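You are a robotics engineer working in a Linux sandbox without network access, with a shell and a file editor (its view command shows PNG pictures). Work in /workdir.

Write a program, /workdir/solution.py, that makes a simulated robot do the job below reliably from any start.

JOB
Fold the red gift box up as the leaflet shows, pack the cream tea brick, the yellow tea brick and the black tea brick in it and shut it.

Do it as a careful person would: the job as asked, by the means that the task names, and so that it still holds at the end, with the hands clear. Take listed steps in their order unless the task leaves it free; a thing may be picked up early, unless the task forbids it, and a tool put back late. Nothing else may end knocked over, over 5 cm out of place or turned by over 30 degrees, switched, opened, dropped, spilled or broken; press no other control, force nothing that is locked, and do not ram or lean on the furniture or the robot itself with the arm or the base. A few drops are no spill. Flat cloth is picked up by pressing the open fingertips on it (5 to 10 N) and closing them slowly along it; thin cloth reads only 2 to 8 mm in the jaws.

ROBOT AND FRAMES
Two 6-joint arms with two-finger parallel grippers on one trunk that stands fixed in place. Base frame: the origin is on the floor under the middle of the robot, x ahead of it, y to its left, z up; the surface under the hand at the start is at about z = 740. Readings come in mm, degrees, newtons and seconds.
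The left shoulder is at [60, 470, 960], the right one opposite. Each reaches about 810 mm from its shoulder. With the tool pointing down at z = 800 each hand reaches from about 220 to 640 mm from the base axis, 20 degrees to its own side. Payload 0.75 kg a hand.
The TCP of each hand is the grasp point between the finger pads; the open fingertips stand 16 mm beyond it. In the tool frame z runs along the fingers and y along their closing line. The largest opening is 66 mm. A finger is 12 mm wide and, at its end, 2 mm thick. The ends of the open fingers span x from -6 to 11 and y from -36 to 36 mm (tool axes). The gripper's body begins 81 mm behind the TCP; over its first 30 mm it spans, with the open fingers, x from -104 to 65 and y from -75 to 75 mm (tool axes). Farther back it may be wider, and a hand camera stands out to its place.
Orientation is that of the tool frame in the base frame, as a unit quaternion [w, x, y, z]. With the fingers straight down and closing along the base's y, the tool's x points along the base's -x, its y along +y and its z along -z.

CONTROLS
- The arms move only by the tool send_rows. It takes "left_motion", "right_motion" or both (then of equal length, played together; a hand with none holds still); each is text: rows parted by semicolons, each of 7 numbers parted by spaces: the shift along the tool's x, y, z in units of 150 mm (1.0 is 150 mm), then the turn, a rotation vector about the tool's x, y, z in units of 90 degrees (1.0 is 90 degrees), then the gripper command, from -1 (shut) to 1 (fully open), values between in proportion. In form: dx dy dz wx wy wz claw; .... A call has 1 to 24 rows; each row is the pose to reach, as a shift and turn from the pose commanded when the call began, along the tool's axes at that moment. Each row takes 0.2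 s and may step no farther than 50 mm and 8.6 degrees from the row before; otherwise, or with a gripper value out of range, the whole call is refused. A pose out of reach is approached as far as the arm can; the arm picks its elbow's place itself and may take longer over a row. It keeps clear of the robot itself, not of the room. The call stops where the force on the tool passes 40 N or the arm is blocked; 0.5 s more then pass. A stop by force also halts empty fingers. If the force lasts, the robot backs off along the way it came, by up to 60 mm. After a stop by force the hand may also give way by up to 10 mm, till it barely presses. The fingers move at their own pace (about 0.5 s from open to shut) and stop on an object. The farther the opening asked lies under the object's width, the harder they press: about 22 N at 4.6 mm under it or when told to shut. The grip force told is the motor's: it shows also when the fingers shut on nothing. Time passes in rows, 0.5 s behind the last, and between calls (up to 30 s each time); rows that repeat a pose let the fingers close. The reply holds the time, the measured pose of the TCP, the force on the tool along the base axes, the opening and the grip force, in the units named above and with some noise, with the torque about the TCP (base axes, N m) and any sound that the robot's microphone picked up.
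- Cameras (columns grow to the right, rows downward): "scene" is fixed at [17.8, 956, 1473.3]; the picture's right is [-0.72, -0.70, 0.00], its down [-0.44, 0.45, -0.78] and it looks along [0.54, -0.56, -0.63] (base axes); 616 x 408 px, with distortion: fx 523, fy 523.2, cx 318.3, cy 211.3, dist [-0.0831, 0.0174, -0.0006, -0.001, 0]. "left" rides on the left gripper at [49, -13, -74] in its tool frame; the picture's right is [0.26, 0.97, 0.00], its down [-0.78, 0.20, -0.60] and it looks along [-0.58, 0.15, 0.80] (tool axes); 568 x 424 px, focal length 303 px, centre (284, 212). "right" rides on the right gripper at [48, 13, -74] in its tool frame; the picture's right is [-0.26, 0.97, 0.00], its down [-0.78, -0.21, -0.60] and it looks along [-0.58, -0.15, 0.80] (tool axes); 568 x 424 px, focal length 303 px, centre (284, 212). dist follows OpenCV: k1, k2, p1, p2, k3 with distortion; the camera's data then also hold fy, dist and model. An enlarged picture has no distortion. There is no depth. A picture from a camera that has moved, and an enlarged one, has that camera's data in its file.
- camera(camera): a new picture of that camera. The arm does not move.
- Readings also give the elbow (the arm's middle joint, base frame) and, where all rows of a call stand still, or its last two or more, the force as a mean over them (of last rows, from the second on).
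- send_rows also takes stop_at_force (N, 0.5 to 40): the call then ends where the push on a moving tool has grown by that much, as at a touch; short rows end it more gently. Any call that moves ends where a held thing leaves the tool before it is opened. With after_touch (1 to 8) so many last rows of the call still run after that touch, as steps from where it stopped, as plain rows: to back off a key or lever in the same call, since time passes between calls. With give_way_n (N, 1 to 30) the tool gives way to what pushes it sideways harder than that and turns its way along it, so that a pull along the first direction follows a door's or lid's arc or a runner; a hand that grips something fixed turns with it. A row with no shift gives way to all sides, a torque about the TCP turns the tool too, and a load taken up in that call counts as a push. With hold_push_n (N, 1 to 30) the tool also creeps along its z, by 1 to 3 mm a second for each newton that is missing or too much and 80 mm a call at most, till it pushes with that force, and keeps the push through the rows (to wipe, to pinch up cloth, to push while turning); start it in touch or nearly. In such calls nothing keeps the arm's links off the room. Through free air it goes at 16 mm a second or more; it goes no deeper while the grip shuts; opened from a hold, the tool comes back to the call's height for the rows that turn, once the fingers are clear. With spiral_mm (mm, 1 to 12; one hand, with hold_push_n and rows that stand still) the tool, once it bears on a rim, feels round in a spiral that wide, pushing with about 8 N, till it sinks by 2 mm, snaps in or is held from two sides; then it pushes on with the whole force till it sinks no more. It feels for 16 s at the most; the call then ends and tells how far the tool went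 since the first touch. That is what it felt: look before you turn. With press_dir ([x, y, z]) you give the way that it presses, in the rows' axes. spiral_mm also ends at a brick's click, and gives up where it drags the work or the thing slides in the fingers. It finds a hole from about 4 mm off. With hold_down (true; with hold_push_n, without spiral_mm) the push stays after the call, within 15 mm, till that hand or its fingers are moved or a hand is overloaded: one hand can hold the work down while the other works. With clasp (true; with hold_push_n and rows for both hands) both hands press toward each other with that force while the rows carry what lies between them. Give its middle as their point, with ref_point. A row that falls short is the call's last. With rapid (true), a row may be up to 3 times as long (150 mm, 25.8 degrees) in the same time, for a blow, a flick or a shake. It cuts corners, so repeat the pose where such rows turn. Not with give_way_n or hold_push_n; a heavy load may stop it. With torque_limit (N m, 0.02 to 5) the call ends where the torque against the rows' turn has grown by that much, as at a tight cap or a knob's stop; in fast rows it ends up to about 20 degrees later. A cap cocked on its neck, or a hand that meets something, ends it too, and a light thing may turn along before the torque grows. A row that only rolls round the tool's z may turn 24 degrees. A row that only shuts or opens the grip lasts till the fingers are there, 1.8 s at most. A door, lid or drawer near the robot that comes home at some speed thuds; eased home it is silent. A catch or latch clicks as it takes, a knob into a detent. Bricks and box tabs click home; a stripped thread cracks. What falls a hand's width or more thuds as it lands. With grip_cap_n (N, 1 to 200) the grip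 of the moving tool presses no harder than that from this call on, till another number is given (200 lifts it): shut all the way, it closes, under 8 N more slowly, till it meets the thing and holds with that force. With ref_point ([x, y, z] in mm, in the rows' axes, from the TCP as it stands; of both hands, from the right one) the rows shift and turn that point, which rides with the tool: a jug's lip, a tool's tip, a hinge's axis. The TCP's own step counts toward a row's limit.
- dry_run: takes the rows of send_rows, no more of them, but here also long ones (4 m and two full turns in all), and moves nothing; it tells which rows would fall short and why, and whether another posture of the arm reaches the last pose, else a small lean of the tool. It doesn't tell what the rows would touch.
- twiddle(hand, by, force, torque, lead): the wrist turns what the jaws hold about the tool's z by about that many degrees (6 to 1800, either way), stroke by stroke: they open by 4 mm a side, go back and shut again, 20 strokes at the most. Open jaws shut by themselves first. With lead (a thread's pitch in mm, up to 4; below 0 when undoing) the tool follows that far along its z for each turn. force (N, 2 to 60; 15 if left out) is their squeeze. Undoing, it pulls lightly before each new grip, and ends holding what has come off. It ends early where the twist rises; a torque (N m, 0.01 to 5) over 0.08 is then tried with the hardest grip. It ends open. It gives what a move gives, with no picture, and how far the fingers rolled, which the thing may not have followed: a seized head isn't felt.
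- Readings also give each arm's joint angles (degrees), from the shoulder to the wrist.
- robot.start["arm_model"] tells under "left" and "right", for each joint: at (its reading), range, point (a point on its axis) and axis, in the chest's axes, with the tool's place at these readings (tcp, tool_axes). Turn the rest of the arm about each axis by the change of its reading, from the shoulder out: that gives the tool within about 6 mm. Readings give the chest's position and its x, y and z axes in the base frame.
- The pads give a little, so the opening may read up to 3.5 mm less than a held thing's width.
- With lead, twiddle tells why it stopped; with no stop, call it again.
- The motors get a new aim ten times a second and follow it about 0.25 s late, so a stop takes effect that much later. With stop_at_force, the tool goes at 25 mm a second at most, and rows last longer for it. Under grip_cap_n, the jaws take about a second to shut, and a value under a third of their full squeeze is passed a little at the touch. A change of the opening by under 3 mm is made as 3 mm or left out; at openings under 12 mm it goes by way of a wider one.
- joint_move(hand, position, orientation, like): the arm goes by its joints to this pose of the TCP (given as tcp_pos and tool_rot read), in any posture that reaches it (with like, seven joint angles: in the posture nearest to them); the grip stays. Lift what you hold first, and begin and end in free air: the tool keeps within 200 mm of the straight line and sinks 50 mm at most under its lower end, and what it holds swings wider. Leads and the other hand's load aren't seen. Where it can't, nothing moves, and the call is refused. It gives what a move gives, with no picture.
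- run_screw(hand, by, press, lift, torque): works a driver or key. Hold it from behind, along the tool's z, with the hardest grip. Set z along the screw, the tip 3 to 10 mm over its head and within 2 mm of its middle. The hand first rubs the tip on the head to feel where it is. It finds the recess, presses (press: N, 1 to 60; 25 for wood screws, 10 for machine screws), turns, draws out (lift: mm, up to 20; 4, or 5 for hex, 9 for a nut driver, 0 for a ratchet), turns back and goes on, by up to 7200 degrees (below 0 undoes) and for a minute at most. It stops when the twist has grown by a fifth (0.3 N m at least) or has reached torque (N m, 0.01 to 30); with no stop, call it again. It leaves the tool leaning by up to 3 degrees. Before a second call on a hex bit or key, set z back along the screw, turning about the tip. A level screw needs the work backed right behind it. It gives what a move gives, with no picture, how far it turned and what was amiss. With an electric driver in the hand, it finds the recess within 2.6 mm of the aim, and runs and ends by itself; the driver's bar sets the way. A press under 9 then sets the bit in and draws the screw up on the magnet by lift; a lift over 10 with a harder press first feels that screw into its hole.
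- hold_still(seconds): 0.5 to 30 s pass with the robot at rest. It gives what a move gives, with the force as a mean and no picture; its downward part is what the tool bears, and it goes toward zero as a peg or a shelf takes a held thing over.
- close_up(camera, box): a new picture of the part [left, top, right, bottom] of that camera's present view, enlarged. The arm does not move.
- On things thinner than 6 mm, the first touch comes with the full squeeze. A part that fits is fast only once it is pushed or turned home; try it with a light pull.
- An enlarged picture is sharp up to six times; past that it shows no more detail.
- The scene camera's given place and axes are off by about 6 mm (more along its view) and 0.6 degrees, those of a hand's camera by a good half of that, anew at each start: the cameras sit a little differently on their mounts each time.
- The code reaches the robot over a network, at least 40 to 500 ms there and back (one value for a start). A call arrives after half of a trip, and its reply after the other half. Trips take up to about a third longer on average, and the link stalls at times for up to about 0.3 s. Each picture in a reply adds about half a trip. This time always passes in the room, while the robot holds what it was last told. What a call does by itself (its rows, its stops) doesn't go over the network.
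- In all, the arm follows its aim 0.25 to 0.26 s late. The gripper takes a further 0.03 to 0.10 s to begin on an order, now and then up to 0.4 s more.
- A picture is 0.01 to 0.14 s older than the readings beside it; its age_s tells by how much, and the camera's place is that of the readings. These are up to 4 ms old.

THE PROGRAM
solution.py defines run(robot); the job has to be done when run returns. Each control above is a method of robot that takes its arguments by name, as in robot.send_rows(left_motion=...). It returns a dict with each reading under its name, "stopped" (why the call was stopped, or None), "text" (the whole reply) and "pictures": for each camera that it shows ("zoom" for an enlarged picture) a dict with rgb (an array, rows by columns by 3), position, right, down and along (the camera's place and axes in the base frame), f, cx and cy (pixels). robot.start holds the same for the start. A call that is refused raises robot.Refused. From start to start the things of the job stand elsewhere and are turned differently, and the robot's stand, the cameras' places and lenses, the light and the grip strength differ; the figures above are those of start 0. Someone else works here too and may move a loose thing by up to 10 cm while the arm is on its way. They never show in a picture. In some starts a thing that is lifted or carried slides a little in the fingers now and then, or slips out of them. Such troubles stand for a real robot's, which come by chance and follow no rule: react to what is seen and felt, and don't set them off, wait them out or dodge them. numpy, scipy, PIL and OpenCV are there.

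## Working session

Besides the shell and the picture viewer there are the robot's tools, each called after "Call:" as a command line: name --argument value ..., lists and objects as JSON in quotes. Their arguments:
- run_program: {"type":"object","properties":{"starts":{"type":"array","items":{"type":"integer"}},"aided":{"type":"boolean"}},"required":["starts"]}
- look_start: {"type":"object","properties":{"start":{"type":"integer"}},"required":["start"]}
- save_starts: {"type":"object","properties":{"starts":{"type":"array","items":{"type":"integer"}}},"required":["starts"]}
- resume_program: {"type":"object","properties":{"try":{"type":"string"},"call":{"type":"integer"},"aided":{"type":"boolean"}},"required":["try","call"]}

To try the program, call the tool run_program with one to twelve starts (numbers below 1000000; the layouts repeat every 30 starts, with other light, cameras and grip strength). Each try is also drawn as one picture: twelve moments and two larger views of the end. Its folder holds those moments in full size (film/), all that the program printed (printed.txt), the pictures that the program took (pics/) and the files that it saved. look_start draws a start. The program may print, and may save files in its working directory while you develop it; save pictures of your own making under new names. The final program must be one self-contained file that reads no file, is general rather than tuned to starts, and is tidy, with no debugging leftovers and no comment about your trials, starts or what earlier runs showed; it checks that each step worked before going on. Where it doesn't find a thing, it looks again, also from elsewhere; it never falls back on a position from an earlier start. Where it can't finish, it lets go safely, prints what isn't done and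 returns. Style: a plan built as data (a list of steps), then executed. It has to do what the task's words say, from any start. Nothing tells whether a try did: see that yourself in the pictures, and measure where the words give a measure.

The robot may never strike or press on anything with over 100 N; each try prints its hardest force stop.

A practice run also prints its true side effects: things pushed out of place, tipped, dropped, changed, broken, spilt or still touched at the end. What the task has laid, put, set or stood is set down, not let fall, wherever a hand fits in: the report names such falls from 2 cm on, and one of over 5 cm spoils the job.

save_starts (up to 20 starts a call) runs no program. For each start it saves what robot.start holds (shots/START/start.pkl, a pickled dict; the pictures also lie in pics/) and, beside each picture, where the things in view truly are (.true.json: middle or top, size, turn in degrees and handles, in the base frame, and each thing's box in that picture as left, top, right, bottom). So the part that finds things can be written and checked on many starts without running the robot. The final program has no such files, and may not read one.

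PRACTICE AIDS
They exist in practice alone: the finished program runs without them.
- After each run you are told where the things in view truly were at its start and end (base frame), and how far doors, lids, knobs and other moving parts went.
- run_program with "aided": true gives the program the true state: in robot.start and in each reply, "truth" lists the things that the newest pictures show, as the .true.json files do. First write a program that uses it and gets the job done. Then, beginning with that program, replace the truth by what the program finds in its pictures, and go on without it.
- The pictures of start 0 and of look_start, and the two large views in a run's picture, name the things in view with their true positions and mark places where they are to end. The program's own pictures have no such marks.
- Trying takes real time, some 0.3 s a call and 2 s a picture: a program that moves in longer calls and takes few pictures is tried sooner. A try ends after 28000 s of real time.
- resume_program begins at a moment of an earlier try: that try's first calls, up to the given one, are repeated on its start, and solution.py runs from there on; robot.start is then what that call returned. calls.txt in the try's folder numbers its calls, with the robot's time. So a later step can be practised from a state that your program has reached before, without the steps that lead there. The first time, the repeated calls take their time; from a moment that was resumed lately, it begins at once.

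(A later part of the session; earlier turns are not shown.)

Call:
run_program --starts '[60,61,63,35,36,38,39,40,44,49]'

```text
start 60: the program ran to its end; ended at 1573 s after 976 calls; force stops 0; side effects: none; picture: runs/121_start60/film.png
truly, at the start (base frame, mm): red gift box middle [381.0, 175.0, 741.0], turned -75.0 degrees; tea brick middle [412.0, -17.0, 749.0], turned 132.0 degrees; red gift box inside top [383.0, 176.0, 743.0], turned -75.0 degrees; tea brick middle [529.0, -192.0, 749.0], turned -78.0 degrees; tea brick middle [541.0, -81.0, 749.0], turned -72.0 degrees; red gift box front wall middle [300.0, 154.0, 741.0], turned to -0.0 degrees (shut 90.0, open 0.0); red gift box left side middle [350.0, 295.0, 741.0], turned to 0.0 degrees (shut 90.0, open 0.0); red gift box back wall middle [463.0, 197.0, 741.0], turned to -0.0 degrees (shut 90.0, open 0.0); red gift box wall top middle [275.0, 147.0, 741.0], turned to -0.0 degrees (shut 90.0, open 0.0); red gift box left front ear middle [266.0, 273.0, 741.0], turned to -0.0 degrees (shut 90.0, open 0.0); red gift box left back ear middle [430.0, 317.0, 741.0], turned to 0.0 degrees (shut 90.0, open 0.0); red gift box inner wall middle [250.0, 140.0, 741.0], turned to -0.0 degrees (shut 90.0, open 0.0); red gift box right side middle [413.0, 55.0, 741.0], turned to 0.0 degrees (shut 90.0, open 0.0); red gift box lid middle [539.0, 217.0, 741.0], turned to -0.0 degrees (shut 90.0, open 0.0); red gift box right front ear middle [330.0, 33.0, 741.0], turned to -0.0 degrees (shut 90.0, open 0.0); red gift box right back ear middle [494.0, 77.0, 741.0], turned to 0.0 degrees (shut 90.0, open 0.0)
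truly, at the end (base frame, mm): red gift box middle [403.0, -78.0, 741.0], turned 1.0 degrees; red gift box wall top middle [405.0, -136.0, 787.0], turned to 89.0 degrees (shut 90.0, open 0.0); red gift box left lid wing middle [307.0, -76.0, 770.0], turned to 92.2 degrees (shut 90.0, open 0.0); red gift box left side middle [302.0, -80.0, 764.0], turned to 90.2 degrees (shut 90.0, open 0.0); red gift box lid flap middle [404.0, -128.0, 768.0], turned to 86.5 degrees (shut 90.0, open 0.0); red gift box front wall middle [405.0, -140.0, 764.0], turned to 89.3 degrees (shut 90.0, open 0.0); red gift box inner wall middle [405.0, -133.0, 765.0], turned to 90.1 degrees (shut 90.0, open 0.0); red gift box lid middle [403.0, -71.0, 786.0], turned to 92.9 degrees (shut 90.0, open 0.0); red gift box back wall middle [402.0, -15.0, 764.0], turned to 87.2 degrees (shut 90.0, open 0.0); red gift box right side middle [504.0, -75.0, 764.0], turned to 90.8 degrees (shut 90.0, open 0.0)
truly, parts that move: red gift box front wall turns from 90 (shut) to 0 (open) degrees: -0 at the start, -0 to 91 on the way, 89.3 at the end; red gift box left side turns from 90 (shut) to 0 (open) degrees: 0 at the start, -0.7 to 158.2 on the way, 90.2 at the end; red gift box back wall turns from 90 (shut) to 0 (open) degrees: -0 at the start, -1.4 to 91 on the way, 87.2 at the end; red gift box wall top turns from 90 (shut) to 0 (open) degrees: -0 at the start, -0 to 98.7 on the way, 89 at the end; red gift box left front ear turns from 90 (shut) to 0 (open) degrees: -0 at the start, -68.7 to 136.2 on the way, 89.6 at the end; red gift box left back ear turns from 90 (shut) to 0 (open) degrees: 0 at the start, -68.7 to 172 on the way, 89.4 at the end; red gift box inner wall turns from 90 (shut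) to 0 (open) degrees: -0 at the start, -0 to 110.7 on the way, 90.1 at the end; red gift box right side turns from 90 (shut) to 0 (open) degrees: 0 at the start, -0.2 to 157.9 on the way, 90.8 at the end
The box is folded, packed and shut.

start 61: the program ran to its end; ended at 1636 s after 984 calls; force stops 0; side effects: none; picture: runs/121_start61/film.png
truly, at the start (base frame, mm): red gift box middle [387.0, 236.0, 741.0], turned -19.0 degrees; tea brick middle [407.0, -145.0, 749.0], turned -125.0 degrees; red gift box inside top [388.0, 238.0, 743.0], turned -19.0 degrees; tea brick middle [345.0, -17.0, 749.0], turned 58.0 degrees; tea brick middle [541.0, -52.0, 749.0], turned -76.0 degrees; red gift box back wall middle [415.0, 316.0, 741.0], turned to -0.0 degrees (shut 90.0, open 0.0); red gift box inner wall middle [343.0, 108.0, 741.0], turned to -0.0 degrees (shut 90.0, open 0.0); red gift box lid middle [441.0, 391.0, 741.0], turned to -0.0 degrees (shut 90.0, open 0.0); red gift box left back ear middle [298.0, 356.0, 741.0], turned to 0.0 degrees (shut 90.0, open 0.0); red gift box left side middle [270.0, 277.0, 741.0], turned to 0.0 degrees (shut 90.0, open 0.0); red gift box right back ear middle [532.0, 275.0, 741.0], turned to 0.0 degrees (shut 90.0, open 0.0); red gift box front wall middle [360.0, 157.0, 741.0], turned to -0.0 degrees (shut 90.0, open 0.0); red gift box right side middle [505.0, 196.0, 741.0], turned to 0.0 degrees (shut 90.0, open 0.0); red gift box wall top middle [351.0, 132.0, 741.0], turned to -0.0 degrees (shut 90.0, open 0.0); red gift box left lid wing middle [334.0, 430.0, 741.0], turned to 0.0 degrees (shut 90.0, open 0.0); red gift box right lid wing middle [549.0, 356.0, 741.0], turned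 to 0.0 degrees (shut 90.0, open 0.0)
truly, at the end (base frame, mm): red gift box middle [401.0, -71.0, 741.0], turned 1.0 degrees; red gift box wall top middle [402.0, -129.0, 787.0], turned to 88.5 degrees (shut 90.0, open 0.0); red gift box left lid wing middle [304.0, -68.0, 770.0], turned to 92.2 degrees (shut 90.0, open 0.0); red gift box left side middle [299.0, -72.0, 764.0], turned to 89.7 degrees (shut 90.0, open 0.0); red gift box lid flap middle [402.0, -121.0, 768.0], turned to 86.4 degrees (shut 90.0, open 0.0); red gift box front wall middle [402.0, -132.0, 764.0], turned to 89.3 degrees (shut 90.0, open 0.0); red gift box inner wall middle [402.0, -125.0, 765.0], turned to 90.6 degrees (shut 90.0, open 0.0); red gift box lid middle [400.0, -63.0, 786.0], turned to 93.1 degrees (shut 90.0, open 0.0); red gift box back wall middle [399.0, -8.0, 764.0], turned to 87.2 degrees (shut 90.0, open 0.0); red gift box right side middle [502.0, -69.0, 764.0], turned to 90.7 degrees (shut 90.0, open 0.0)
truly, parts that move: red gift box back wall turns from 90 (shut) to 0 (open) degrees: -0 at the start, -2.4 to 90.8 on the way, 87.2 at the end; red gift box inner wall turns from 90 (shut) to 0 (open) degrees: -0 at the start, -0 to 109.7 on the way, 90.6 at the end; red gift box lid turns from 90 (shut) to 0 (open) degrees: -0 at the start, -0 to 93.1 on the way, 93.1 at the end; red gift box left back ear turns from 90 (shut) to 0 (open) degrees: 0 at the start, -69.5 to 172 on the way, 89.4 at the end; red gift box left side turns from 90 (shut) to 0 (open) degrees: 0 at the start, -1.6 to 158.4 on the way, 89.7 at the end; red gift box right back ear turns from 90 (shut) to 0 (open) degrees: 0 at the start, -63.3 to 172 on the way, 89.4 at the end; red gift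 box front wall turns from 90 (shut) to 0 (open) degrees: -0 at the start, -0 to 90.6 on the way, 89.3 at the end; red gift box right side turns from 90 (shut) to 0 (open) degrees: 0 at the start, -0.4 to 156.8 on the way, 90.7 at the end
The box is folded, packed and shut.

start 63: the program ran to its end; ended at 1960 s after 1041 calls; force stops 0; side effects: none; picture: runs/121_start63/film.png
truly, at the start (base frame, mm): red gift box middle [504.0, 251.0, 741.0], turned 17.0 degrees; tea brick middle [593.0, -39.0, 749.0], turned -112.0 degrees; red gift box inside top [504.0, 252.0, 743.0], turned 17.0 degrees; tea brick middle [454.0, -132.0, 749.0], turned -7.0 degrees; tea brick middle [353.0, -5.0, 749.0], turned -152.0 degrees; red gift box left side middle [385.0, 214.0, 741.0], turned to 0.0 degrees (shut 90.0, open 0.0); red gift box left back ear middle [361.0, 294.0, 741.0], turned to 0.0 degrees (shut 90.0, open 0.0); red gift box left front ear middle [411.0, 131.0, 741.0], turned to -0.0 degrees (shut 90.0, open 0.0); red gift box left lid wing middle [347.0, 376.0, 741.0], turned to 0.0 degrees (shut 90.0, open 0.0); red gift box back wall middle [479.0, 331.0, 741.0], turned to -0.0 degrees (shut 90.0, open 0.0); red gift box front wall middle [529.0, 170.0, 741.0], turned to -0.0 degrees (shut 90.0, open 0.0); red gift box wall top middle [536.0, 145.0, 741.0], turned to -0.0 degrees (shut 90.0, open 0.0); red gift box lid middle [456.0, 407.0, 741.0], turned to -0.0 degrees (shut 90.0, open 0.0); red gift box inner wall middle [544.0, 121.0, 741.0], turned to -0.0 degrees (shut 90.0, open 0.0); red gift box lid flap middle [434.0, 478.0, 741.0], turned to 0.0 degrees (shut 90.0, open 0.0); red gift box right side middle [623.0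, 287.0, 741.0], turned to 0.0 degrees (shut 90.0, open 0.0)
truly, at the end (base frame, mm): red gift box middle [408.0, -70.0, 741.0], turned 1.0 degrees; red gift box wall top middle [409.0, -128.0, 787.0], turned to 87.6 degrees (shut 90.0, open 0.0); red gift box left lid wing middle [311.0, -67.0, 770.0], turned to 92.9 degrees (shut 90.0, open 0.0); red gift box left side middle [306.0, -72.0, 764.0], turned to 89.3 degrees (shut 90.0, open 0.0); red gift box lid flap middle [409.0, -120.0, 768.0], turned to 86.6 degrees (shut 90.0, open 0.0); red gift box front wall middle [409.0, -132.0, 764.0], turned to 89.3 degrees (shut 90.0, open 0.0); red gift box inner wall middle [409.0, -124.0, 765.0], turned to 91.5 degrees (shut 90.0, open 0.0); red gift box lid middle [407.0, -63.0, 786.0], turned to 92.9 degrees (shut 90.0, open 0.0); red gift box back wall middle [406.0, -7.0, 764.0], turned to 87.2 degrees (shut 90.0, open 0.0); red gift box right side middle [509.0, -68.0, 764.0], turned to 90.6 degrees (shut 90.0, open 0.0)
truly, parts that move: red gift box left side turns from 90 (shut) to 0 (open) degrees: 0 at the start, -2.1 to 156.5 on the way, 89.3 at the end; red gift box left back ear turns from 90 (shut) to 0 (open) degrees: 0 at the start, -62.1 to 172 on the way, 89.3 at the end; red gift box left front ear turns from 90 (shut) to 0 (open) degrees: -0 at the start, -62.1 to 136.1 on the way, 89.6 at the end; red gift box left lid wing turns from 90 (shut) to 0 (open) degrees: 0 at the start, 0 to 172 on the way, 92.9 at the end; red gift box back wall turns from 90 (shut) to 0 (open) degrees: -0 at the start, -1.7 to 90.7 on the way, 87.2 at the end; red gift box front wall turns from 90 (shut) to 0 (open) degrees: -0 at the start, -0 to 90.6 on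 the way, 89.3 at the end; red gift box wall top turns from 90 (shut) to 0 (open) degrees: -0 at the start, -0 to 98.9 on the way, 87.6 at the end; red gift box lid turns from 90 (shut) to 0 (open) degrees: -0 at the start, -0 to 92.9 on the way, 92.9 at the end
The box is folded, packed and shut.

start 35: the program ran to its end; ended at 2025 s after 1059 calls; force stops 0; side effects: none; picture: runs/121_start35/film.png
truly, at the start (base frame, mm): red gift box middle [376.0, 238.0, 741.0], turned -142.0 degrees; tea brick middle [429.0, -98.0, 749.0], turned 118.0 degrees; red gift box inside top [377.0, 237.0, 743.0], turned -142.0 degrees; tea brick middle [350.0, -234.0, 749.0], turned -53.0 degrees; tea brick middle [566.0, -131.0, 749.0], turned -164.0 degrees; red gift box back wall middle [428.0, 172.0, 741.0], turned to -0.0 degrees (shut 90.0, open 0.0); red gift box front wall middle [324.0, 305.0, 741.0], turned to -0.0 degrees (shut 90.0, open 0.0); red gift box right side middle [278.0, 162.0, 741.0], turned to 0.0 degrees (shut 90.0, open 0.0); red gift box right lid wing middle [389.0, 38.0, 741.0], turned to 0.0 degrees (shut 90.0, open 0.0); red gift box wall top middle [308.0, 325.0, 741.0], turned to -0.0 degrees (shut 90.0, open 0.0); red gift box right back ear middle [330.0, 96.0, 741.0], turned to 0.0 degrees (shut 90.0, open 0.0); red gift box right front ear middle [225.0, 230.0, 741.0], turned to -0.0 degrees (shut 90.0, open 0.0); red gift box inner wall middle [292.0, 345.0, 741.0], turned to -0.0 degrees (shut 90.0, open 0.0); red gift box left side middle [474.0, 315.0, 741.0], turned to 0.0 degrees (shut 90.0, open 0.0); red gift box lid middle [477.0, 110.0, 741.0], turned to -0.0 degrees (shut 90.0, open 0.0);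 red gift box left back ear middle [525.0, 249.0, 741.0], turned to 0.0 degrees (shut 90.0, open 0.0)
truly, at the end (base frame, mm): red gift box middle [407.0, -79.0, 741.0], turned 1.0 degrees; red gift box wall top middle [409.0, -137.0, 787.0], turned to 89.4 degrees (shut 90.0, open 0.0); red gift box left lid wing middle [310.0, -76.0, 770.0], turned to 90.1 degrees (shut 90.0, open 0.0); red gift box left side middle [306.0, -81.0, 764.0], turned to 90.8 degrees (shut 90.0, open 0.0); red gift box lid flap middle [409.0, -129.0, 768.0], turned to 86.4 degrees (shut 90.0, open 0.0); red gift box front wall middle [409.0, -140.0, 764.0], turned to 89.3 degrees (shut 90.0, open 0.0); red gift box inner wall middle [409.0, -133.0, 765.0], turned to 89.7 degrees (shut 90.0, open 0.0); red gift box lid middle [407.0, -71.0, 786.0], turned to 93.1 degrees (shut 90.0, open 0.0); red gift box back wall middle [406.0, -16.0, 764.0], turned to 87.2 degrees (shut 90.0, open 0.0); red gift box right side middle [508.0, -76.0, 764.0], turned to 91.3 degrees (shut 90.0, open 0.0)
truly, parts that move: red gift box back wall turns from 90 (shut) to 0 (open) degrees: -0 at the start, -2 to 91 on the way, 87.2 at the end; red gift box front wall turns from 90 (shut) to 0 (open) degrees: -0 at the start, -0 to 90.6 on the way, 89.3 at the end; red gift box right side turns from 90 (shut) to 0 (open) degrees: 0 at the start, -1.4 to 158.5 on the way, 91.3 at the end; red gift box right lid wing turns from 90 (shut) to 0 (open) degrees: 0 at the start, 0 to 172 on the way, 90.2 at the end; red gift box wall top turns from 90 (shut) to 0 (open) degrees: -0 at the start, -0 to 98.3 on the way, 89.4 at the end; red gift box right back ear turns from 90 (shut) to 0 (open) degrees: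 0 at the start, -70.6 to 172 on the way, 90.2 at the end; red gift box right front ear turns from 90 (shut) to 0 (open) degrees: -0 at the start, -70.6 to 135.4 on the way, 89.6 at the end; red gift box inner wall turns from 90 (shut) to 0 (open) degrees: -0 at the start, -0 to 109.4 on the way, 89.7 at the end
fold the right wing up: the check shows it not done
The box is folded, packed and shut.

start 36: the program ran to its end; ended at 2033 s after 1161 calls; force stops 0; side effects: none; picture: runs/121_start36/film.png
truly, at the start (base frame, mm): red gift box middle [385.0, 167.0, 741.0], turned -95.0 degrees; tea brick middle [596.0, -43.0, 749.0], turned -177.0 degrees; red gift box inside top [387.0, 167.0, 743.0], turned -95.0 degrees; tea brick middle [402.0, -240.0, 749.0], turned -75.0 degrees; tea brick middle [617.0, -206.0, 749.0], turned -83.0 degrees; red gift box front wall middle [301.0, 174.0, 741.0], turned to -0.0 degrees (shut 90.0, open 0.0); red gift box right front ear middle [287.0, 51.0, 741.0], turned to -0.0 degrees (shut 90.0, open 0.0); red gift box right side middle [374.0, 43.0, 741.0], turned to 0.0 degrees (shut 90.0, open 0.0); red gift box wall top middle [275.0, 177.0, 741.0], turned to -0.0 degrees (shut 90.0, open 0.0); red gift box inner wall middle [250.0, 179.0, 741.0], turned to -0.0 degrees (shut 90.0, open 0.0); red gift box back wall middle [469.0, 159.0, 741.0], turned to -0.0 degrees (shut 90.0, open 0.0); red gift box right back ear middle [457.0, 36.0, 741.0], turned to 0.0 degrees (shut 90.0, open 0.0); red gift box left front ear middle [310.0, 298.0, 741.0], turned to -0.0 degrees (shut 90.0, open 0.0); red gift box left side middle [397.0, 290.0, 741.0], turned to 0.0 degrees (shut 90.0, open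 0.0); red gift box lid middle [548.0, 152.0, 741.0], turned to -0.0 degrees (shut 90.0, open 0.0); red gift box right lid wing middle [540.0, 39.0, 741.0], turned to 0.0 degrees (shut 90.0, open 0.0)
truly, at the end (base frame, mm): red gift box middle [406.0, -81.0, 741.0], turned 0.0 degrees; red gift box wall top middle [406.0, -139.0, 787.0], turned to 88.9 degrees (shut 90.0, open 0.0); red gift box left lid wing middle [309.0, -76.0, 770.0], turned to 89.2 degrees (shut 90.0, open 0.0); red gift box left side middle [304.0, -80.0, 764.0], turned to 89.8 degrees (shut 90.0, open 0.0); red gift box lid flap middle [406.0, -131.0, 768.0], turned to 86.6 degrees (shut 90.0, open 0.0); red gift box front wall middle [406.0, -143.0, 764.0], turned to 89.3 degrees (shut 90.0, open 0.0); red gift box inner wall middle [406.0, -135.0, 765.0], turned to 90.2 degrees (shut 90.0, open 0.0); red gift box lid middle [406.0, -74.0, 786.0], turned to 92.8 degrees (shut 90.0, open 0.0); red gift box back wall middle [406.0, -18.0, 764.0], turned to 87.2 degrees (shut 90.0, open 0.0); red gift box right side middle [507.0, -81.0, 764.0], turned to 90.5 degrees (shut 90.0, open 0.0)
truly, parts that move: red gift box front wall turns from 90 (shut) to 0 (open) degrees: -0 at the start, -0 to 90.6 on the way, 89.3 at the end; red gift box right front ear turns from 90 (shut) to 0 (open) degrees: -0 at the start, -71.8 to 134.8 on the way, 89.6 at the end; red gift box right side turns from 90 (shut) to 0 (open) degrees: 0 at the start, -0.4 to 159 on the way, 90.5 at the end; red gift box wall top turns from 90 (shut) to 0 (open) degrees: -0 at the start, -0 to 98.2 on the way, 88.9 at the end; red gift box inner wall turns from 90 (shut) to 0 (open) degrees: -0 at the start, -0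 to 110.3 on the way, 90.2 at the end; red gift box back wall turns from 90 (shut) to 0 (open) degrees: -0 at the start, -1.2 to 91 on the way, 87.2 at the end; red gift box right back ear turns from 90 (shut) to 0 (open) degrees: 0 at the start, -71.8 to 172 on the way, 89.4 at the end; red gift box left front ear turns from 90 (shut) to 0 (open) degrees: -0 at the start, -69.8 to 135.6 on the way, 89.6 at the end
lay the second brick aside: the right hand does not hold what it should (opening 0 mm)
The box is folded, packed and shut.

start 38: the program ran to its end; ended at 1720 s after 982 calls; force stops 0; side effects: none; picture: runs/121_start38/film.png
truly, at the start (base frame, mm): red gift box middle [295.0, 180.0, 741.0], turned -66.0 degrees; tea brick middle [309.0, -5.0, 749.0], turned -71.0 degrees; red gift box inside top [296.0, 180.0, 743.0], turned -66.0 degrees; tea brick middle [379.0, -166.0, 749.0], turned 155.0 degrees; tea brick middle [477.0, 2.0, 749.0], turned -142.0 degrees; red gift box back wall middle [372.0, 214.0, 741.0], turned to -0.0 degrees (shut 90.0, open 0.0); red gift box lid middle [444.0, 246.0, 741.0], turned to -0.0 degrees (shut 90.0, open 0.0); red gift box left back ear middle [320.0, 327.0, 741.0], turned to 0.0 degrees (shut 90.0, open 0.0); red gift box right front ear middle [266.0, 31.0, 741.0], turned to -0.0 degrees (shut 90.0, open 0.0); red gift box right side middle [345.0, 66.0, 741.0], turned to 0.0 degrees (shut 90.0, open 0.0); red gift box left side middle [244.0, 293.0, 741.0], turned to 0.0 degrees (shut 90.0, open 0.0); red gift box left lid wing middle [400.0, 351.0, 741.0], turned to 0.0 degrees (shut 90.0, open 0.0); red gift box right back ear middle [422.0, 101.0, 741.0], turned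 to 0.0 degrees (shut 90.0, open 0.0); red gift box front wall middle [218.0, 145.0, 741.0], turned to -0.0 degrees (shut 90.0, open 0.0); red gift box right lid wing middle [493.0, 144.0, 741.0], turned to 0.0 degrees (shut 90.0, open 0.0); red gift box lid flap middle [512.0, 277.0, 741.0], turned to 0.0 degrees (shut 90.0, open 0.0)
truly, at the end (base frame, mm): red gift box middle [403.0, -80.0, 741.0], turned 1.0 degrees; red gift box wall top middle [404.0, -139.0, 787.0], turned to 88.3 degrees (shut 90.0, open 0.0); red gift box left lid wing middle [306.0, -77.0, 770.0], turned to 92.4 degrees (shut 90.0, open 0.0); red gift box left side middle [301.0, -82.0, 764.0], turned to 90.3 degrees (shut 90.0, open 0.0); red gift box lid flap middle [404.0, -130.0, 768.0], turned to 86.3 degrees (shut 90.0, open 0.0); red gift box front wall middle [404.0, -142.0, 764.0], turned to 89.3 degrees (shut 90.0, open 0.0); red gift box inner wall middle [404.0, -135.0, 765.0], turned to 90.8 degrees (shut 90.0, open 0.0); red gift box lid middle [403.0, -73.0, 786.0], turned to 93.2 degrees (shut 90.0, open 0.0); red gift box back wall middle [402.0, -17.0, 764.0], turned to 87.2 degrees (shut 90.0, open 0.0); red gift box right side middle [504.0, -78.0, 764.0], turned to 90.5 degrees (shut 90.0, open 0.0); leaflet middle [728.0, 520.0, 873.0], turned -83.0 degrees
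truly, parts that move: red gift box back wall turns from 90 (shut) to 0 (open) degrees: -0 at the start, -2.2 to 91 on the way, 87.2 at the end; red gift box lid turns from 90 (shut) to 0 (open) degrees: -0 at the start, -0 to 93.2 on the way, 93.2 at the end; red gift box left back ear turns from 90 (shut) to 0 (open) degrees: 0 at the start, -72.4 to 172 on the way, 89.4 at the end; red gift box right front ear turns from 90 (shut) to 0 (open) degrees: -0 at the start, -72.5 to 135 on the way, 89.6 at the end; red gift box right side turns from 90 (shut) to 0 (open) degrees: 0 at the start, -0.6 to 159.1 on the way, 90.5 at the end; red gift box left side turns from 90 (shut) to 0 (open) degrees: 0 at the start, -1.6 to 159.3 on the way, 90.3 at the end; red gift box left lid wing turns from 90 (shut) to 0 (open) degrees: 0 at the start, 0 to 172 on the way, 92.4 at the end; red gift box right back ear turns from 90 (shut) to 0 (open) degrees: 0 at the start, -72.5 to 172 on the way, 89.4 at the end
The box is folded, packed and shut.

start 39: the program ran to its end; ended at 1756 s after 1006 calls; force stops 0; side effects: none; picture: runs/121_start39/film.png
truly, at the start (base frame, mm): red gift box middle [430.0, 183.0, 741.0], turned 19.0 degrees; tea brick middle [387.0, -118.0, 749.0], turned 88.0 degrees; red gift box inside top [429.0, 185.0, 743.0], turned 19.0 degrees; tea brick middle [345.0, -304.0, 749.0], turned 76.0 degrees; tea brick middle [482.0, -110.0, 749.0], turned 178.0 degrees; red gift box back wall middle [403.0, 263.0, 741.0], turned to -0.0 degrees (shut 90.0, open 0.0); red gift box left side middle [312.0, 143.0, 741.0], turned to 0.0 degrees (shut 90.0, open 0.0); red gift box left back ear middle [285.0, 222.0, 741.0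], turned to 0.0 degrees (shut 90.0, open 0.0); red gift box front wall middle [457.0, 103.0, 741.0], turned to -0.0 degrees (shut 90.0, open 0.0); red gift box lid middle [377.0, 337.0, 741.0], turned to -0.0 degrees (shut 90.0, open 0.0); red gift box left front ear middle [340.0, 61.0, 741.0], turned to -0.0 degrees (shut 90.0, open 0.0); red gift box left lid wing middle [269.0, 303.0, 741.0], turned to 0.0 degrees (shut 90.0, open 0.0); red gift box wall top middle [465.0, 79.0, 741.0], turned to -0.0 degrees (shut 90.0, open 0.0); red gift box inner wall middle [473.0, 55.0, 741.0], turned to -0.0 degrees (shut 90.0, open 0.0); red gift box right side middle [547.0, 223.0, 741.0], turned to 0.0 degrees (shut 90.0, open 0.0); red gift box right back ear middle [520.0, 302.0, 741.0], turned to 0.0 degrees (shut 90.0, open 0.0)
truly, at the end (base frame, mm): red gift box middle [403.0, -78.0, 741.0], turned 1.0 degrees; red gift box wall top middle [405.0, -136.0, 787.0], turned to 88.3 degrees (shut 90.0, open 0.0); red gift box left lid wing middle [307.0, -76.0, 770.0], turned to 92.5 degrees (shut 90.0, open 0.0); red gift box left side middle [301.0, -80.0, 764.0], turned to 89.2 degrees (shut 90.0, open 0.0); red gift box lid flap middle [404.0, -128.0, 768.0], turned to 86.5 degrees (shut 90.0, open 0.0); red gift box front wall middle [405.0, -140.0, 764.0], turned to 89.3 degrees (shut 90.0, open 0.0); red gift box inner wall middle [404.0, -132.0, 765.0], turned to 90.8 degrees (shut 90.0, open 0.0); red gift box lid middle [403.0, -71.0, 786.0], turned to 92.9 degrees (shut 90.0, open 0.0); red gift box back wall middle [402.0, -15.0, 764.0], turned to 87.2 degrees (shut 90.0, open 0.0); red gift box right side middle [504.0, -75.0, 764.0], turned to 90.4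 degrees (shut 90.0, open 0.0); leaflet middle [727.0, 494.0, 873.0], turned -87.0 degrees
truly, parts that move: red gift box back wall turns from 90 (shut) to 0 (open) degrees: -0 at the start, -3.3 to 91 on the way, 87.2 at the end; red gift box left side turns from 90 (shut) to 0 (open) degrees: 0 at the start, -1.8 to 155.8 on the way, 89.2 at the end; red gift box left back ear turns from 90 (shut) to 0 (open) degrees: 0 at the start, -60.1 to 172 on the way, 89.3 at the end; red gift box front wall turns from 90 (shut) to 0 (open) degrees: -0 at the start, -0 to 90.8 on the way, 89.3 at the end; red gift box lid turns from 90 (shut) to 0 (open) degrees: -0 at the start, -0 to 92.9 on the way, 92.9 at the end; red gift box left front ear turns from 90 (shut) to 0 (open) degrees: -0 at the start, -60.1 to 136.6 on the way, 89.6 at the end; red gift box left lid wing turns from 90 (shut) to 0 (open) degrees: 0 at the start, 0 to 172 on the way, 92.5 at the end; red gift box wall top turns from 90 (shut) to 0 (open) degrees: -0 at the start, -0 to 98.6 on the way, 88.3 at the end
The box is folded, packed and shut.

start 40: the program ran to its end; ended at 1672 s after 1055 calls; force stops 0; side effects: none; picture: runs/121_start40/film.png
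truly, at the start (base frame, mm): red gift box middle [475.0, 286.0, 741.0], turned -21.0 degrees; tea brick middle [319.0, -174.0, 749.0], turned 16.0 degrees; red gift box inside top [475.0, 287.0, 743.0], turned -21.0 degrees; tea brick middle [393.0, -5.0, 749.0], turned -107.0 degrees; tea brick middle [562.0, 37.0, 749.0], turned 72.0 degrees; red gift box back wall middle [504.0, 365.0, 741.0], turned to -0.0 degrees (shut 90.0, open 0.0); red gift box left side middle [358.0, 330.0, 741.0], turned to 0.0 degrees (shut 90.0, open 0.0); red gift box left back ear middle [388.0, 408.0, 741.0], turned to 0.0 degrees (shut 90.0, open 0.0); red gift box front wall middle [445.0, 207.0, 741.0], turned to -0.0 degrees (shut 90.0, open 0.0); red gift box left front ear middle [328.0, 249.0, 741.0], turned to -0.0 degrees (shut 90.0, open 0.0); red gift box lid middle [532.0, 438.0, 741.0], turned to -0.0 degrees (shut 90.0, open 0.0); red gift box left lid wing middle [427.0, 481.0, 741.0], turned to 0.0 degrees (shut 90.0, open 0.0); red gift box wall top middle [436.0, 183.0, 741.0], turned to -0.0 degrees (shut 90.0, open 0.0); red gift box inner wall middle [427.0, 159.0, 741.0], turned to -0.0 degrees (shut 90.0, open 0.0); red gift box right side middle [591.0, 242.0, 741.0], turned to 0.0 degrees (shut 90.0, open 0.0); red gift box right back ear middle [620.0, 320.0, 741.0], turned to 0.0 degrees (shut 90.0, open 0.0)
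truly, at the end (base frame, mm): red gift box middle [402.0, -76.0, 741.0], turned 2.0 degrees; red gift box wall top middle [404.0, -134.0, 787.0], turned to 88.4 degrees (shut 90.0, open 0.0); red gift box left lid wing middle [306.0, -74.0, 770.0], turned to 91.5 degrees (shut 90.0, open 0.0); red gift box left side middle [301.0, -78.0, 764.0], turned to 90.0 degrees (shut 90.0, open 0.0); red gift box lid flap middle [404.0, -126.0, 768.0], turned to 86.5 degrees (shut 90.0, open 0.0); red gift box front wall middle [404.0, -138.0, 764.0], turned to 89.3 degrees (shut 90.0, open 0.0); red gift box inner wall middle [404.0, -130.0, 765.0], turned to 90.7 degrees (shut 90.0, open 0.0); red gift box lid middle [402.0, -69.0, 786.0], turned to 93.0 degrees (shut 90.0, open 0.0); red gift box back wall middle [401.0, -13.0, 764.0], turned to 87.2 degrees (shut 90.0, open 0.0); red gift box right side middle [503.0, -73.0, 764.0], turned to 91.1 degrees (shut 90.0, open 0.0); lid core middle [355.0, -530.0, 758.0], turned -84.0 degrees
truly, parts that move: red gift box back wall turns from 90 (shut) to 0 (open) degrees: -0 at the start, -2.3 to 90.6 on the way, 87.2 at the end; red gift box left side turns from 90 (shut) to 0 (open) degrees: 0 at the start, -2 to 158.8 on the way, 90 at the end; red gift box left back ear turns from 90 (shut) to 0 (open) degrees: 0 at the start, -70.4 to 172 on the way, 89.4 at the end; red gift box front wall turns from 90 (shut) to 0 (open) degrees: -0 at the start, -0 to 90.6 on the way, 89.3 at the end; red gift box left front ear turns from 90 (shut) to 0 (open) degrees: -0 at the start, -70.5 to 135.4 on the way, 89.6 at the end; red gift box lid turns from 90 (shut) to 0 (open) degrees: -0 at the start, -0 to 93 on the way, 93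 at the end; red gift box left lid wing turns from 90 (shut) to 0 (open) degrees: 0 at the start, 0 to 172 on the way, 91.5 at the end; red gift box wall top turns from 90 (shut) to 0 (open) degrees: -0 at the start, -0 to 98.7 on the way, 88.4 at the end
lay the third brick aside: the right hand does not hold what it should (opening 0 mm)
pack the black brick: the right hand does not hold what it should (opening 0 mm)
The box is folded, packed and shut.

start 44: the program ran to its end; ended at 2032 s after 1029 calls; force stops 0; side effects: none; picture: runs/121_start44/film.png
truly, at the start (base frame, mm): red gift box middle [372.0, 212.0, 741.0], turned -50.0 degrees; tea brick middle [383.0, -64.0, 749.0], turned 30.0 degrees; red gift box inside top [373.0, 213.0, 743.0], turned -50.0 degrees; tea brick middle [396.0, -184.0, 749.0], turned -58.0 degrees; tea brick middle [596.0, -49.0, 749.0], turned 42.0 degrees; red gift box front wall middle [307.0, 158.0, 741.0], turned to -0.0 degrees (shut 90.0, open 0.0); red gift box wall top middle [287.0, 142.0, 741.0], turned to -0.0 degrees (shut 90.0, open 0.0); red gift box inner wall middle [268.0, 126.0, 741.0], turned to -0.0 degrees (shut 90.0, open 0.0); red gift box right front ear middle [384.0, 61.0, 741.0], turned to -0.0 degrees (shut 90.0, open 0.0); red gift box right side middle [451.0, 116.0, 741.0], turned to 0.0 degrees (shut 90.0, open 0.0); red gift box left front ear middle [226.0, 252.0, 741.0], turned to -0.0 degrees (shut 90.0, open 0.0); red gift box left side middle [293.0, 308.0, 741.0], turned to 0.0 degrees (shut 90.0, open 0.0); red gift box back wall middle [437.0, 266.0, 741.0], turned to -0.0 degrees (shut 90.0, open 0.0); red gift box right back ear middle [515.0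, 170.0, 741.0], turned to 0.0 degrees (shut 90.0, open 0.0); red gift box left back ear middle [357.0, 361.0, 741.0], turned to 0.0 degrees (shut 90.0, open 0.0); red gift box lid middle [498.0, 316.0, 741.0], turned to -0.0 degrees (shut 90.0, open 0.0)
truly, at the end (base frame, mm): red gift box middle [401.0, -72.0, 741.0], turned 3.0 degrees; red gift box wall top middle [405.0, -130.0, 787.0], turned to 89.5 degrees (shut 90.0, open 0.0); red gift box left lid wing middle [305.0, -73.0, 769.0], turned to 93.8 degrees (shut 90.0, open 0.0); red gift box left side middle [300.0, -78.0, 764.0], turned to 89.9 degrees (shut 90.0, open 0.0); red gift box front wall middle [405.0, -134.0, 764.0], turned to 89.3 degrees (shut 90.0, open 0.0); red gift box lid flap middle [404.0, -122.0, 766.0], turned to 85.7 degrees (shut 90.0, open 0.0); red gift box inner wall middle [404.0, -127.0, 764.0], turned to 89.6 degrees (shut 90.0, open 0.0); red gift box lid middle [401.0, -65.0, 785.0], turned to 93.9 degrees (shut 90.0, open 0.0); red gift box back wall middle [398.0, -9.0, 764.0], turned to 87.3 degrees (shut 90.0, open 0.0); red gift box right side middle [502.0, -66.0, 764.0], turned to 91.3 degrees (shut 90.0, open 0.0)
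truly, parts that move: red gift box front wall turns from 90 (shut) to 0 (open) degrees: -0 at the start, -0 to 90.6 on the way, 89.3 at the end; red gift box wall top turns from 90 (shut) to 0 (open) degrees: -0 at the start, -0 to 98.3 on the way, 89.5 at the end; red gift box inner wall turns from 90 (shut) to 0 (open) degrees: -0 at the start, -0 to 110 on the way, 89.6 at the end; red gift box right front ear turns from 90 (shut) to 0 (open) degrees: -0 at the start, -60.4 to 136.2 on the way, 89.6 at the end; red gift box right side turns from 90 (shut) to 0 (open) degrees: 0 at the start, -0.6 to 155.7 on the way, 91.3 at the end; red gift box left front ear turns from 90 (shut) to 0 (open) degrees: -0 at the start, -69 to 134.6 on the way, 89.6 at the end; red gift box left side turns from 90 (shut) to 0 (open) degrees: 0 at the start, -1.9 to 158.1 on the way, 89.9 at the end; red gift box back wall turns from 90 (shut) to 0 (open) degrees: -0 at the start, -1.8 to 90.8 on the way, 87.3 at the end
The box is folded, packed and shut.

start 49: the program ran to its end; ended at 1961 s after 1194 calls; force stops 0; side effects: none; picture: runs/121_start49/film.png
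truly, at the start (base frame, mm): red gift box middle [427.0, 210.0, 741.0], turned 11.0 degrees; tea brick middle [281.0, 23.0, 749.0], turned 180.0 degrees; red gift box inside top [427.0, 212.0, 743.0], turned 11.0 degrees; tea brick middle [527.0, -58.0, 749.0], turned 179.0 degrees; tea brick middle [269.0, -119.0, 749.0], turned 175.0 degrees; red gift box back wall middle [411.0, 293.0, 741.0], turned to -0.0 degrees (shut 90.0, open 0.0); red gift box right back ear middle [533.0, 316.0, 741.0], turned to 0.0 degrees (shut 90.0, open 0.0); red gift box right side middle [549.0, 234.0, 741.0], turned to 0.0 degrees (shut 90.0, open 0.0); red gift box lid middle [396.0, 370.0, 741.0], turned to -0.0 degrees (shut 90.0, open 0.0); red gift box front wall middle [444.0, 127.0, 741.0], turned to -0.0 degrees (shut 90.0, open 0.0); red gift box right lid wing middle [507.0, 395.0, 741.0], turned to 0.0 degrees (shut 90.0, open 0.0); red gift box wall top middle [449.0, 102.0, 741.0], turned to -0.0 degrees (shut 90.0, open 0.0); red gift box left back ear middle [290.0, 268.0, 741.0], turned to 0.0 degrees (shut 90.0, open 0.0); red gift box left side middle [306.0, 186.0, 741.0], turned to 0.0 degrees (shut 90.0, open 0.0); red gift box right front ear middle [566.0, 149.0, 741.0], turned to -0.0 degrees (shut 90.0, open 0.0); red gift box inner wall middle [453.0, 77.0, 741.0], turned to -0.0 degrees (shut 90.0, open 0.0)
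truly, at the end (base frame, mm): red gift box middle [414.0, -69.0, 741.0], turned 2.0 degrees; red gift box wall top middle [416.0, -127.0, 787.0], turned to 87.5 degrees (shut 90.0, open 0.0); red gift box left lid wing middle [317.0, -67.0, 770.0], turned to 90.7 degrees (shut 90.0, open 0.0); red gift box left side middle [312.0, -72.0, 764.0], turned to 89.1 degrees (shut 90.0, open 0.0); red gift box lid flap middle [416.0, -119.0, 768.0], turned to 86.6 degrees (shut 90.0, open 0.0); red gift box front wall middle [416.0, -131.0, 764.0], turned to 89.3 degrees (shut 90.0, open 0.0); red gift box inner wall middle [416.0, -123.0, 765.0], turned to 91.6 degrees (shut 90.0, open 0.0); red gift box lid middle [414.0, -62.0, 786.0], turned to 92.8 degrees (shut 90.0, open 0.0); red gift box back wall middle [412.0, -6.0, 764.0], turned to 87.2 degrees (shut 90.0, open 0.0); red gift box right side middle [516.0, -66.0, 764.0], turned to 89.9 degrees (shut 90.0, open 0.0); leaflet middle [728.0, 492.0, 873.0], turned -92.0 degrees
truly, parts that move: red gift box back wall turns from 90 (shut) to 0 (open) degrees: -0 at the start, -5.1 to 90.7 on the way, 87.2 at the end; red gift box right back ear turns from 90 (shut) to 0 (open) degrees: 0 at the start, -51.9 to 172 on the way, 89.4 at the end; red gift box right side turns from 90 (shut) to 0 (open) degrees: 0 at the start, -0.4 to 153.3 on the way, 89.9 at the end; red gift box lid turns from 90 (shut) to 0 (open) degrees: -0 at the start, -0 to 92.8 on the way, 92.8 at the end; red gift box front wall turns from 90 (shut) to 0 (open) degrees: -0 at the start, -0 to 90.7 on the way, 89.3 at the end; red gift box right lid wing turns from 90 (shut) to 0 (open) degrees: 0 at the start, 0 to 172 on the way, 88.7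 at the end; red gift box wall top turns from 90 (shut) to 0 (open) degrees: -0 at the start, -0 to 98.8 on the way, 87.5 at the end; red gift box left back ear turns from 90 (shut) to 0 (open) degrees: 0 at the start, -73.2 to 172 on the way, 89.3 at the end
fold the left wing up: the check shows it not done
fold the right wing up: the check shows it not done
pack the yellow brick: the right hand does not hold what it should (opening 0 mm)
The box is folded, packed and shut.
```

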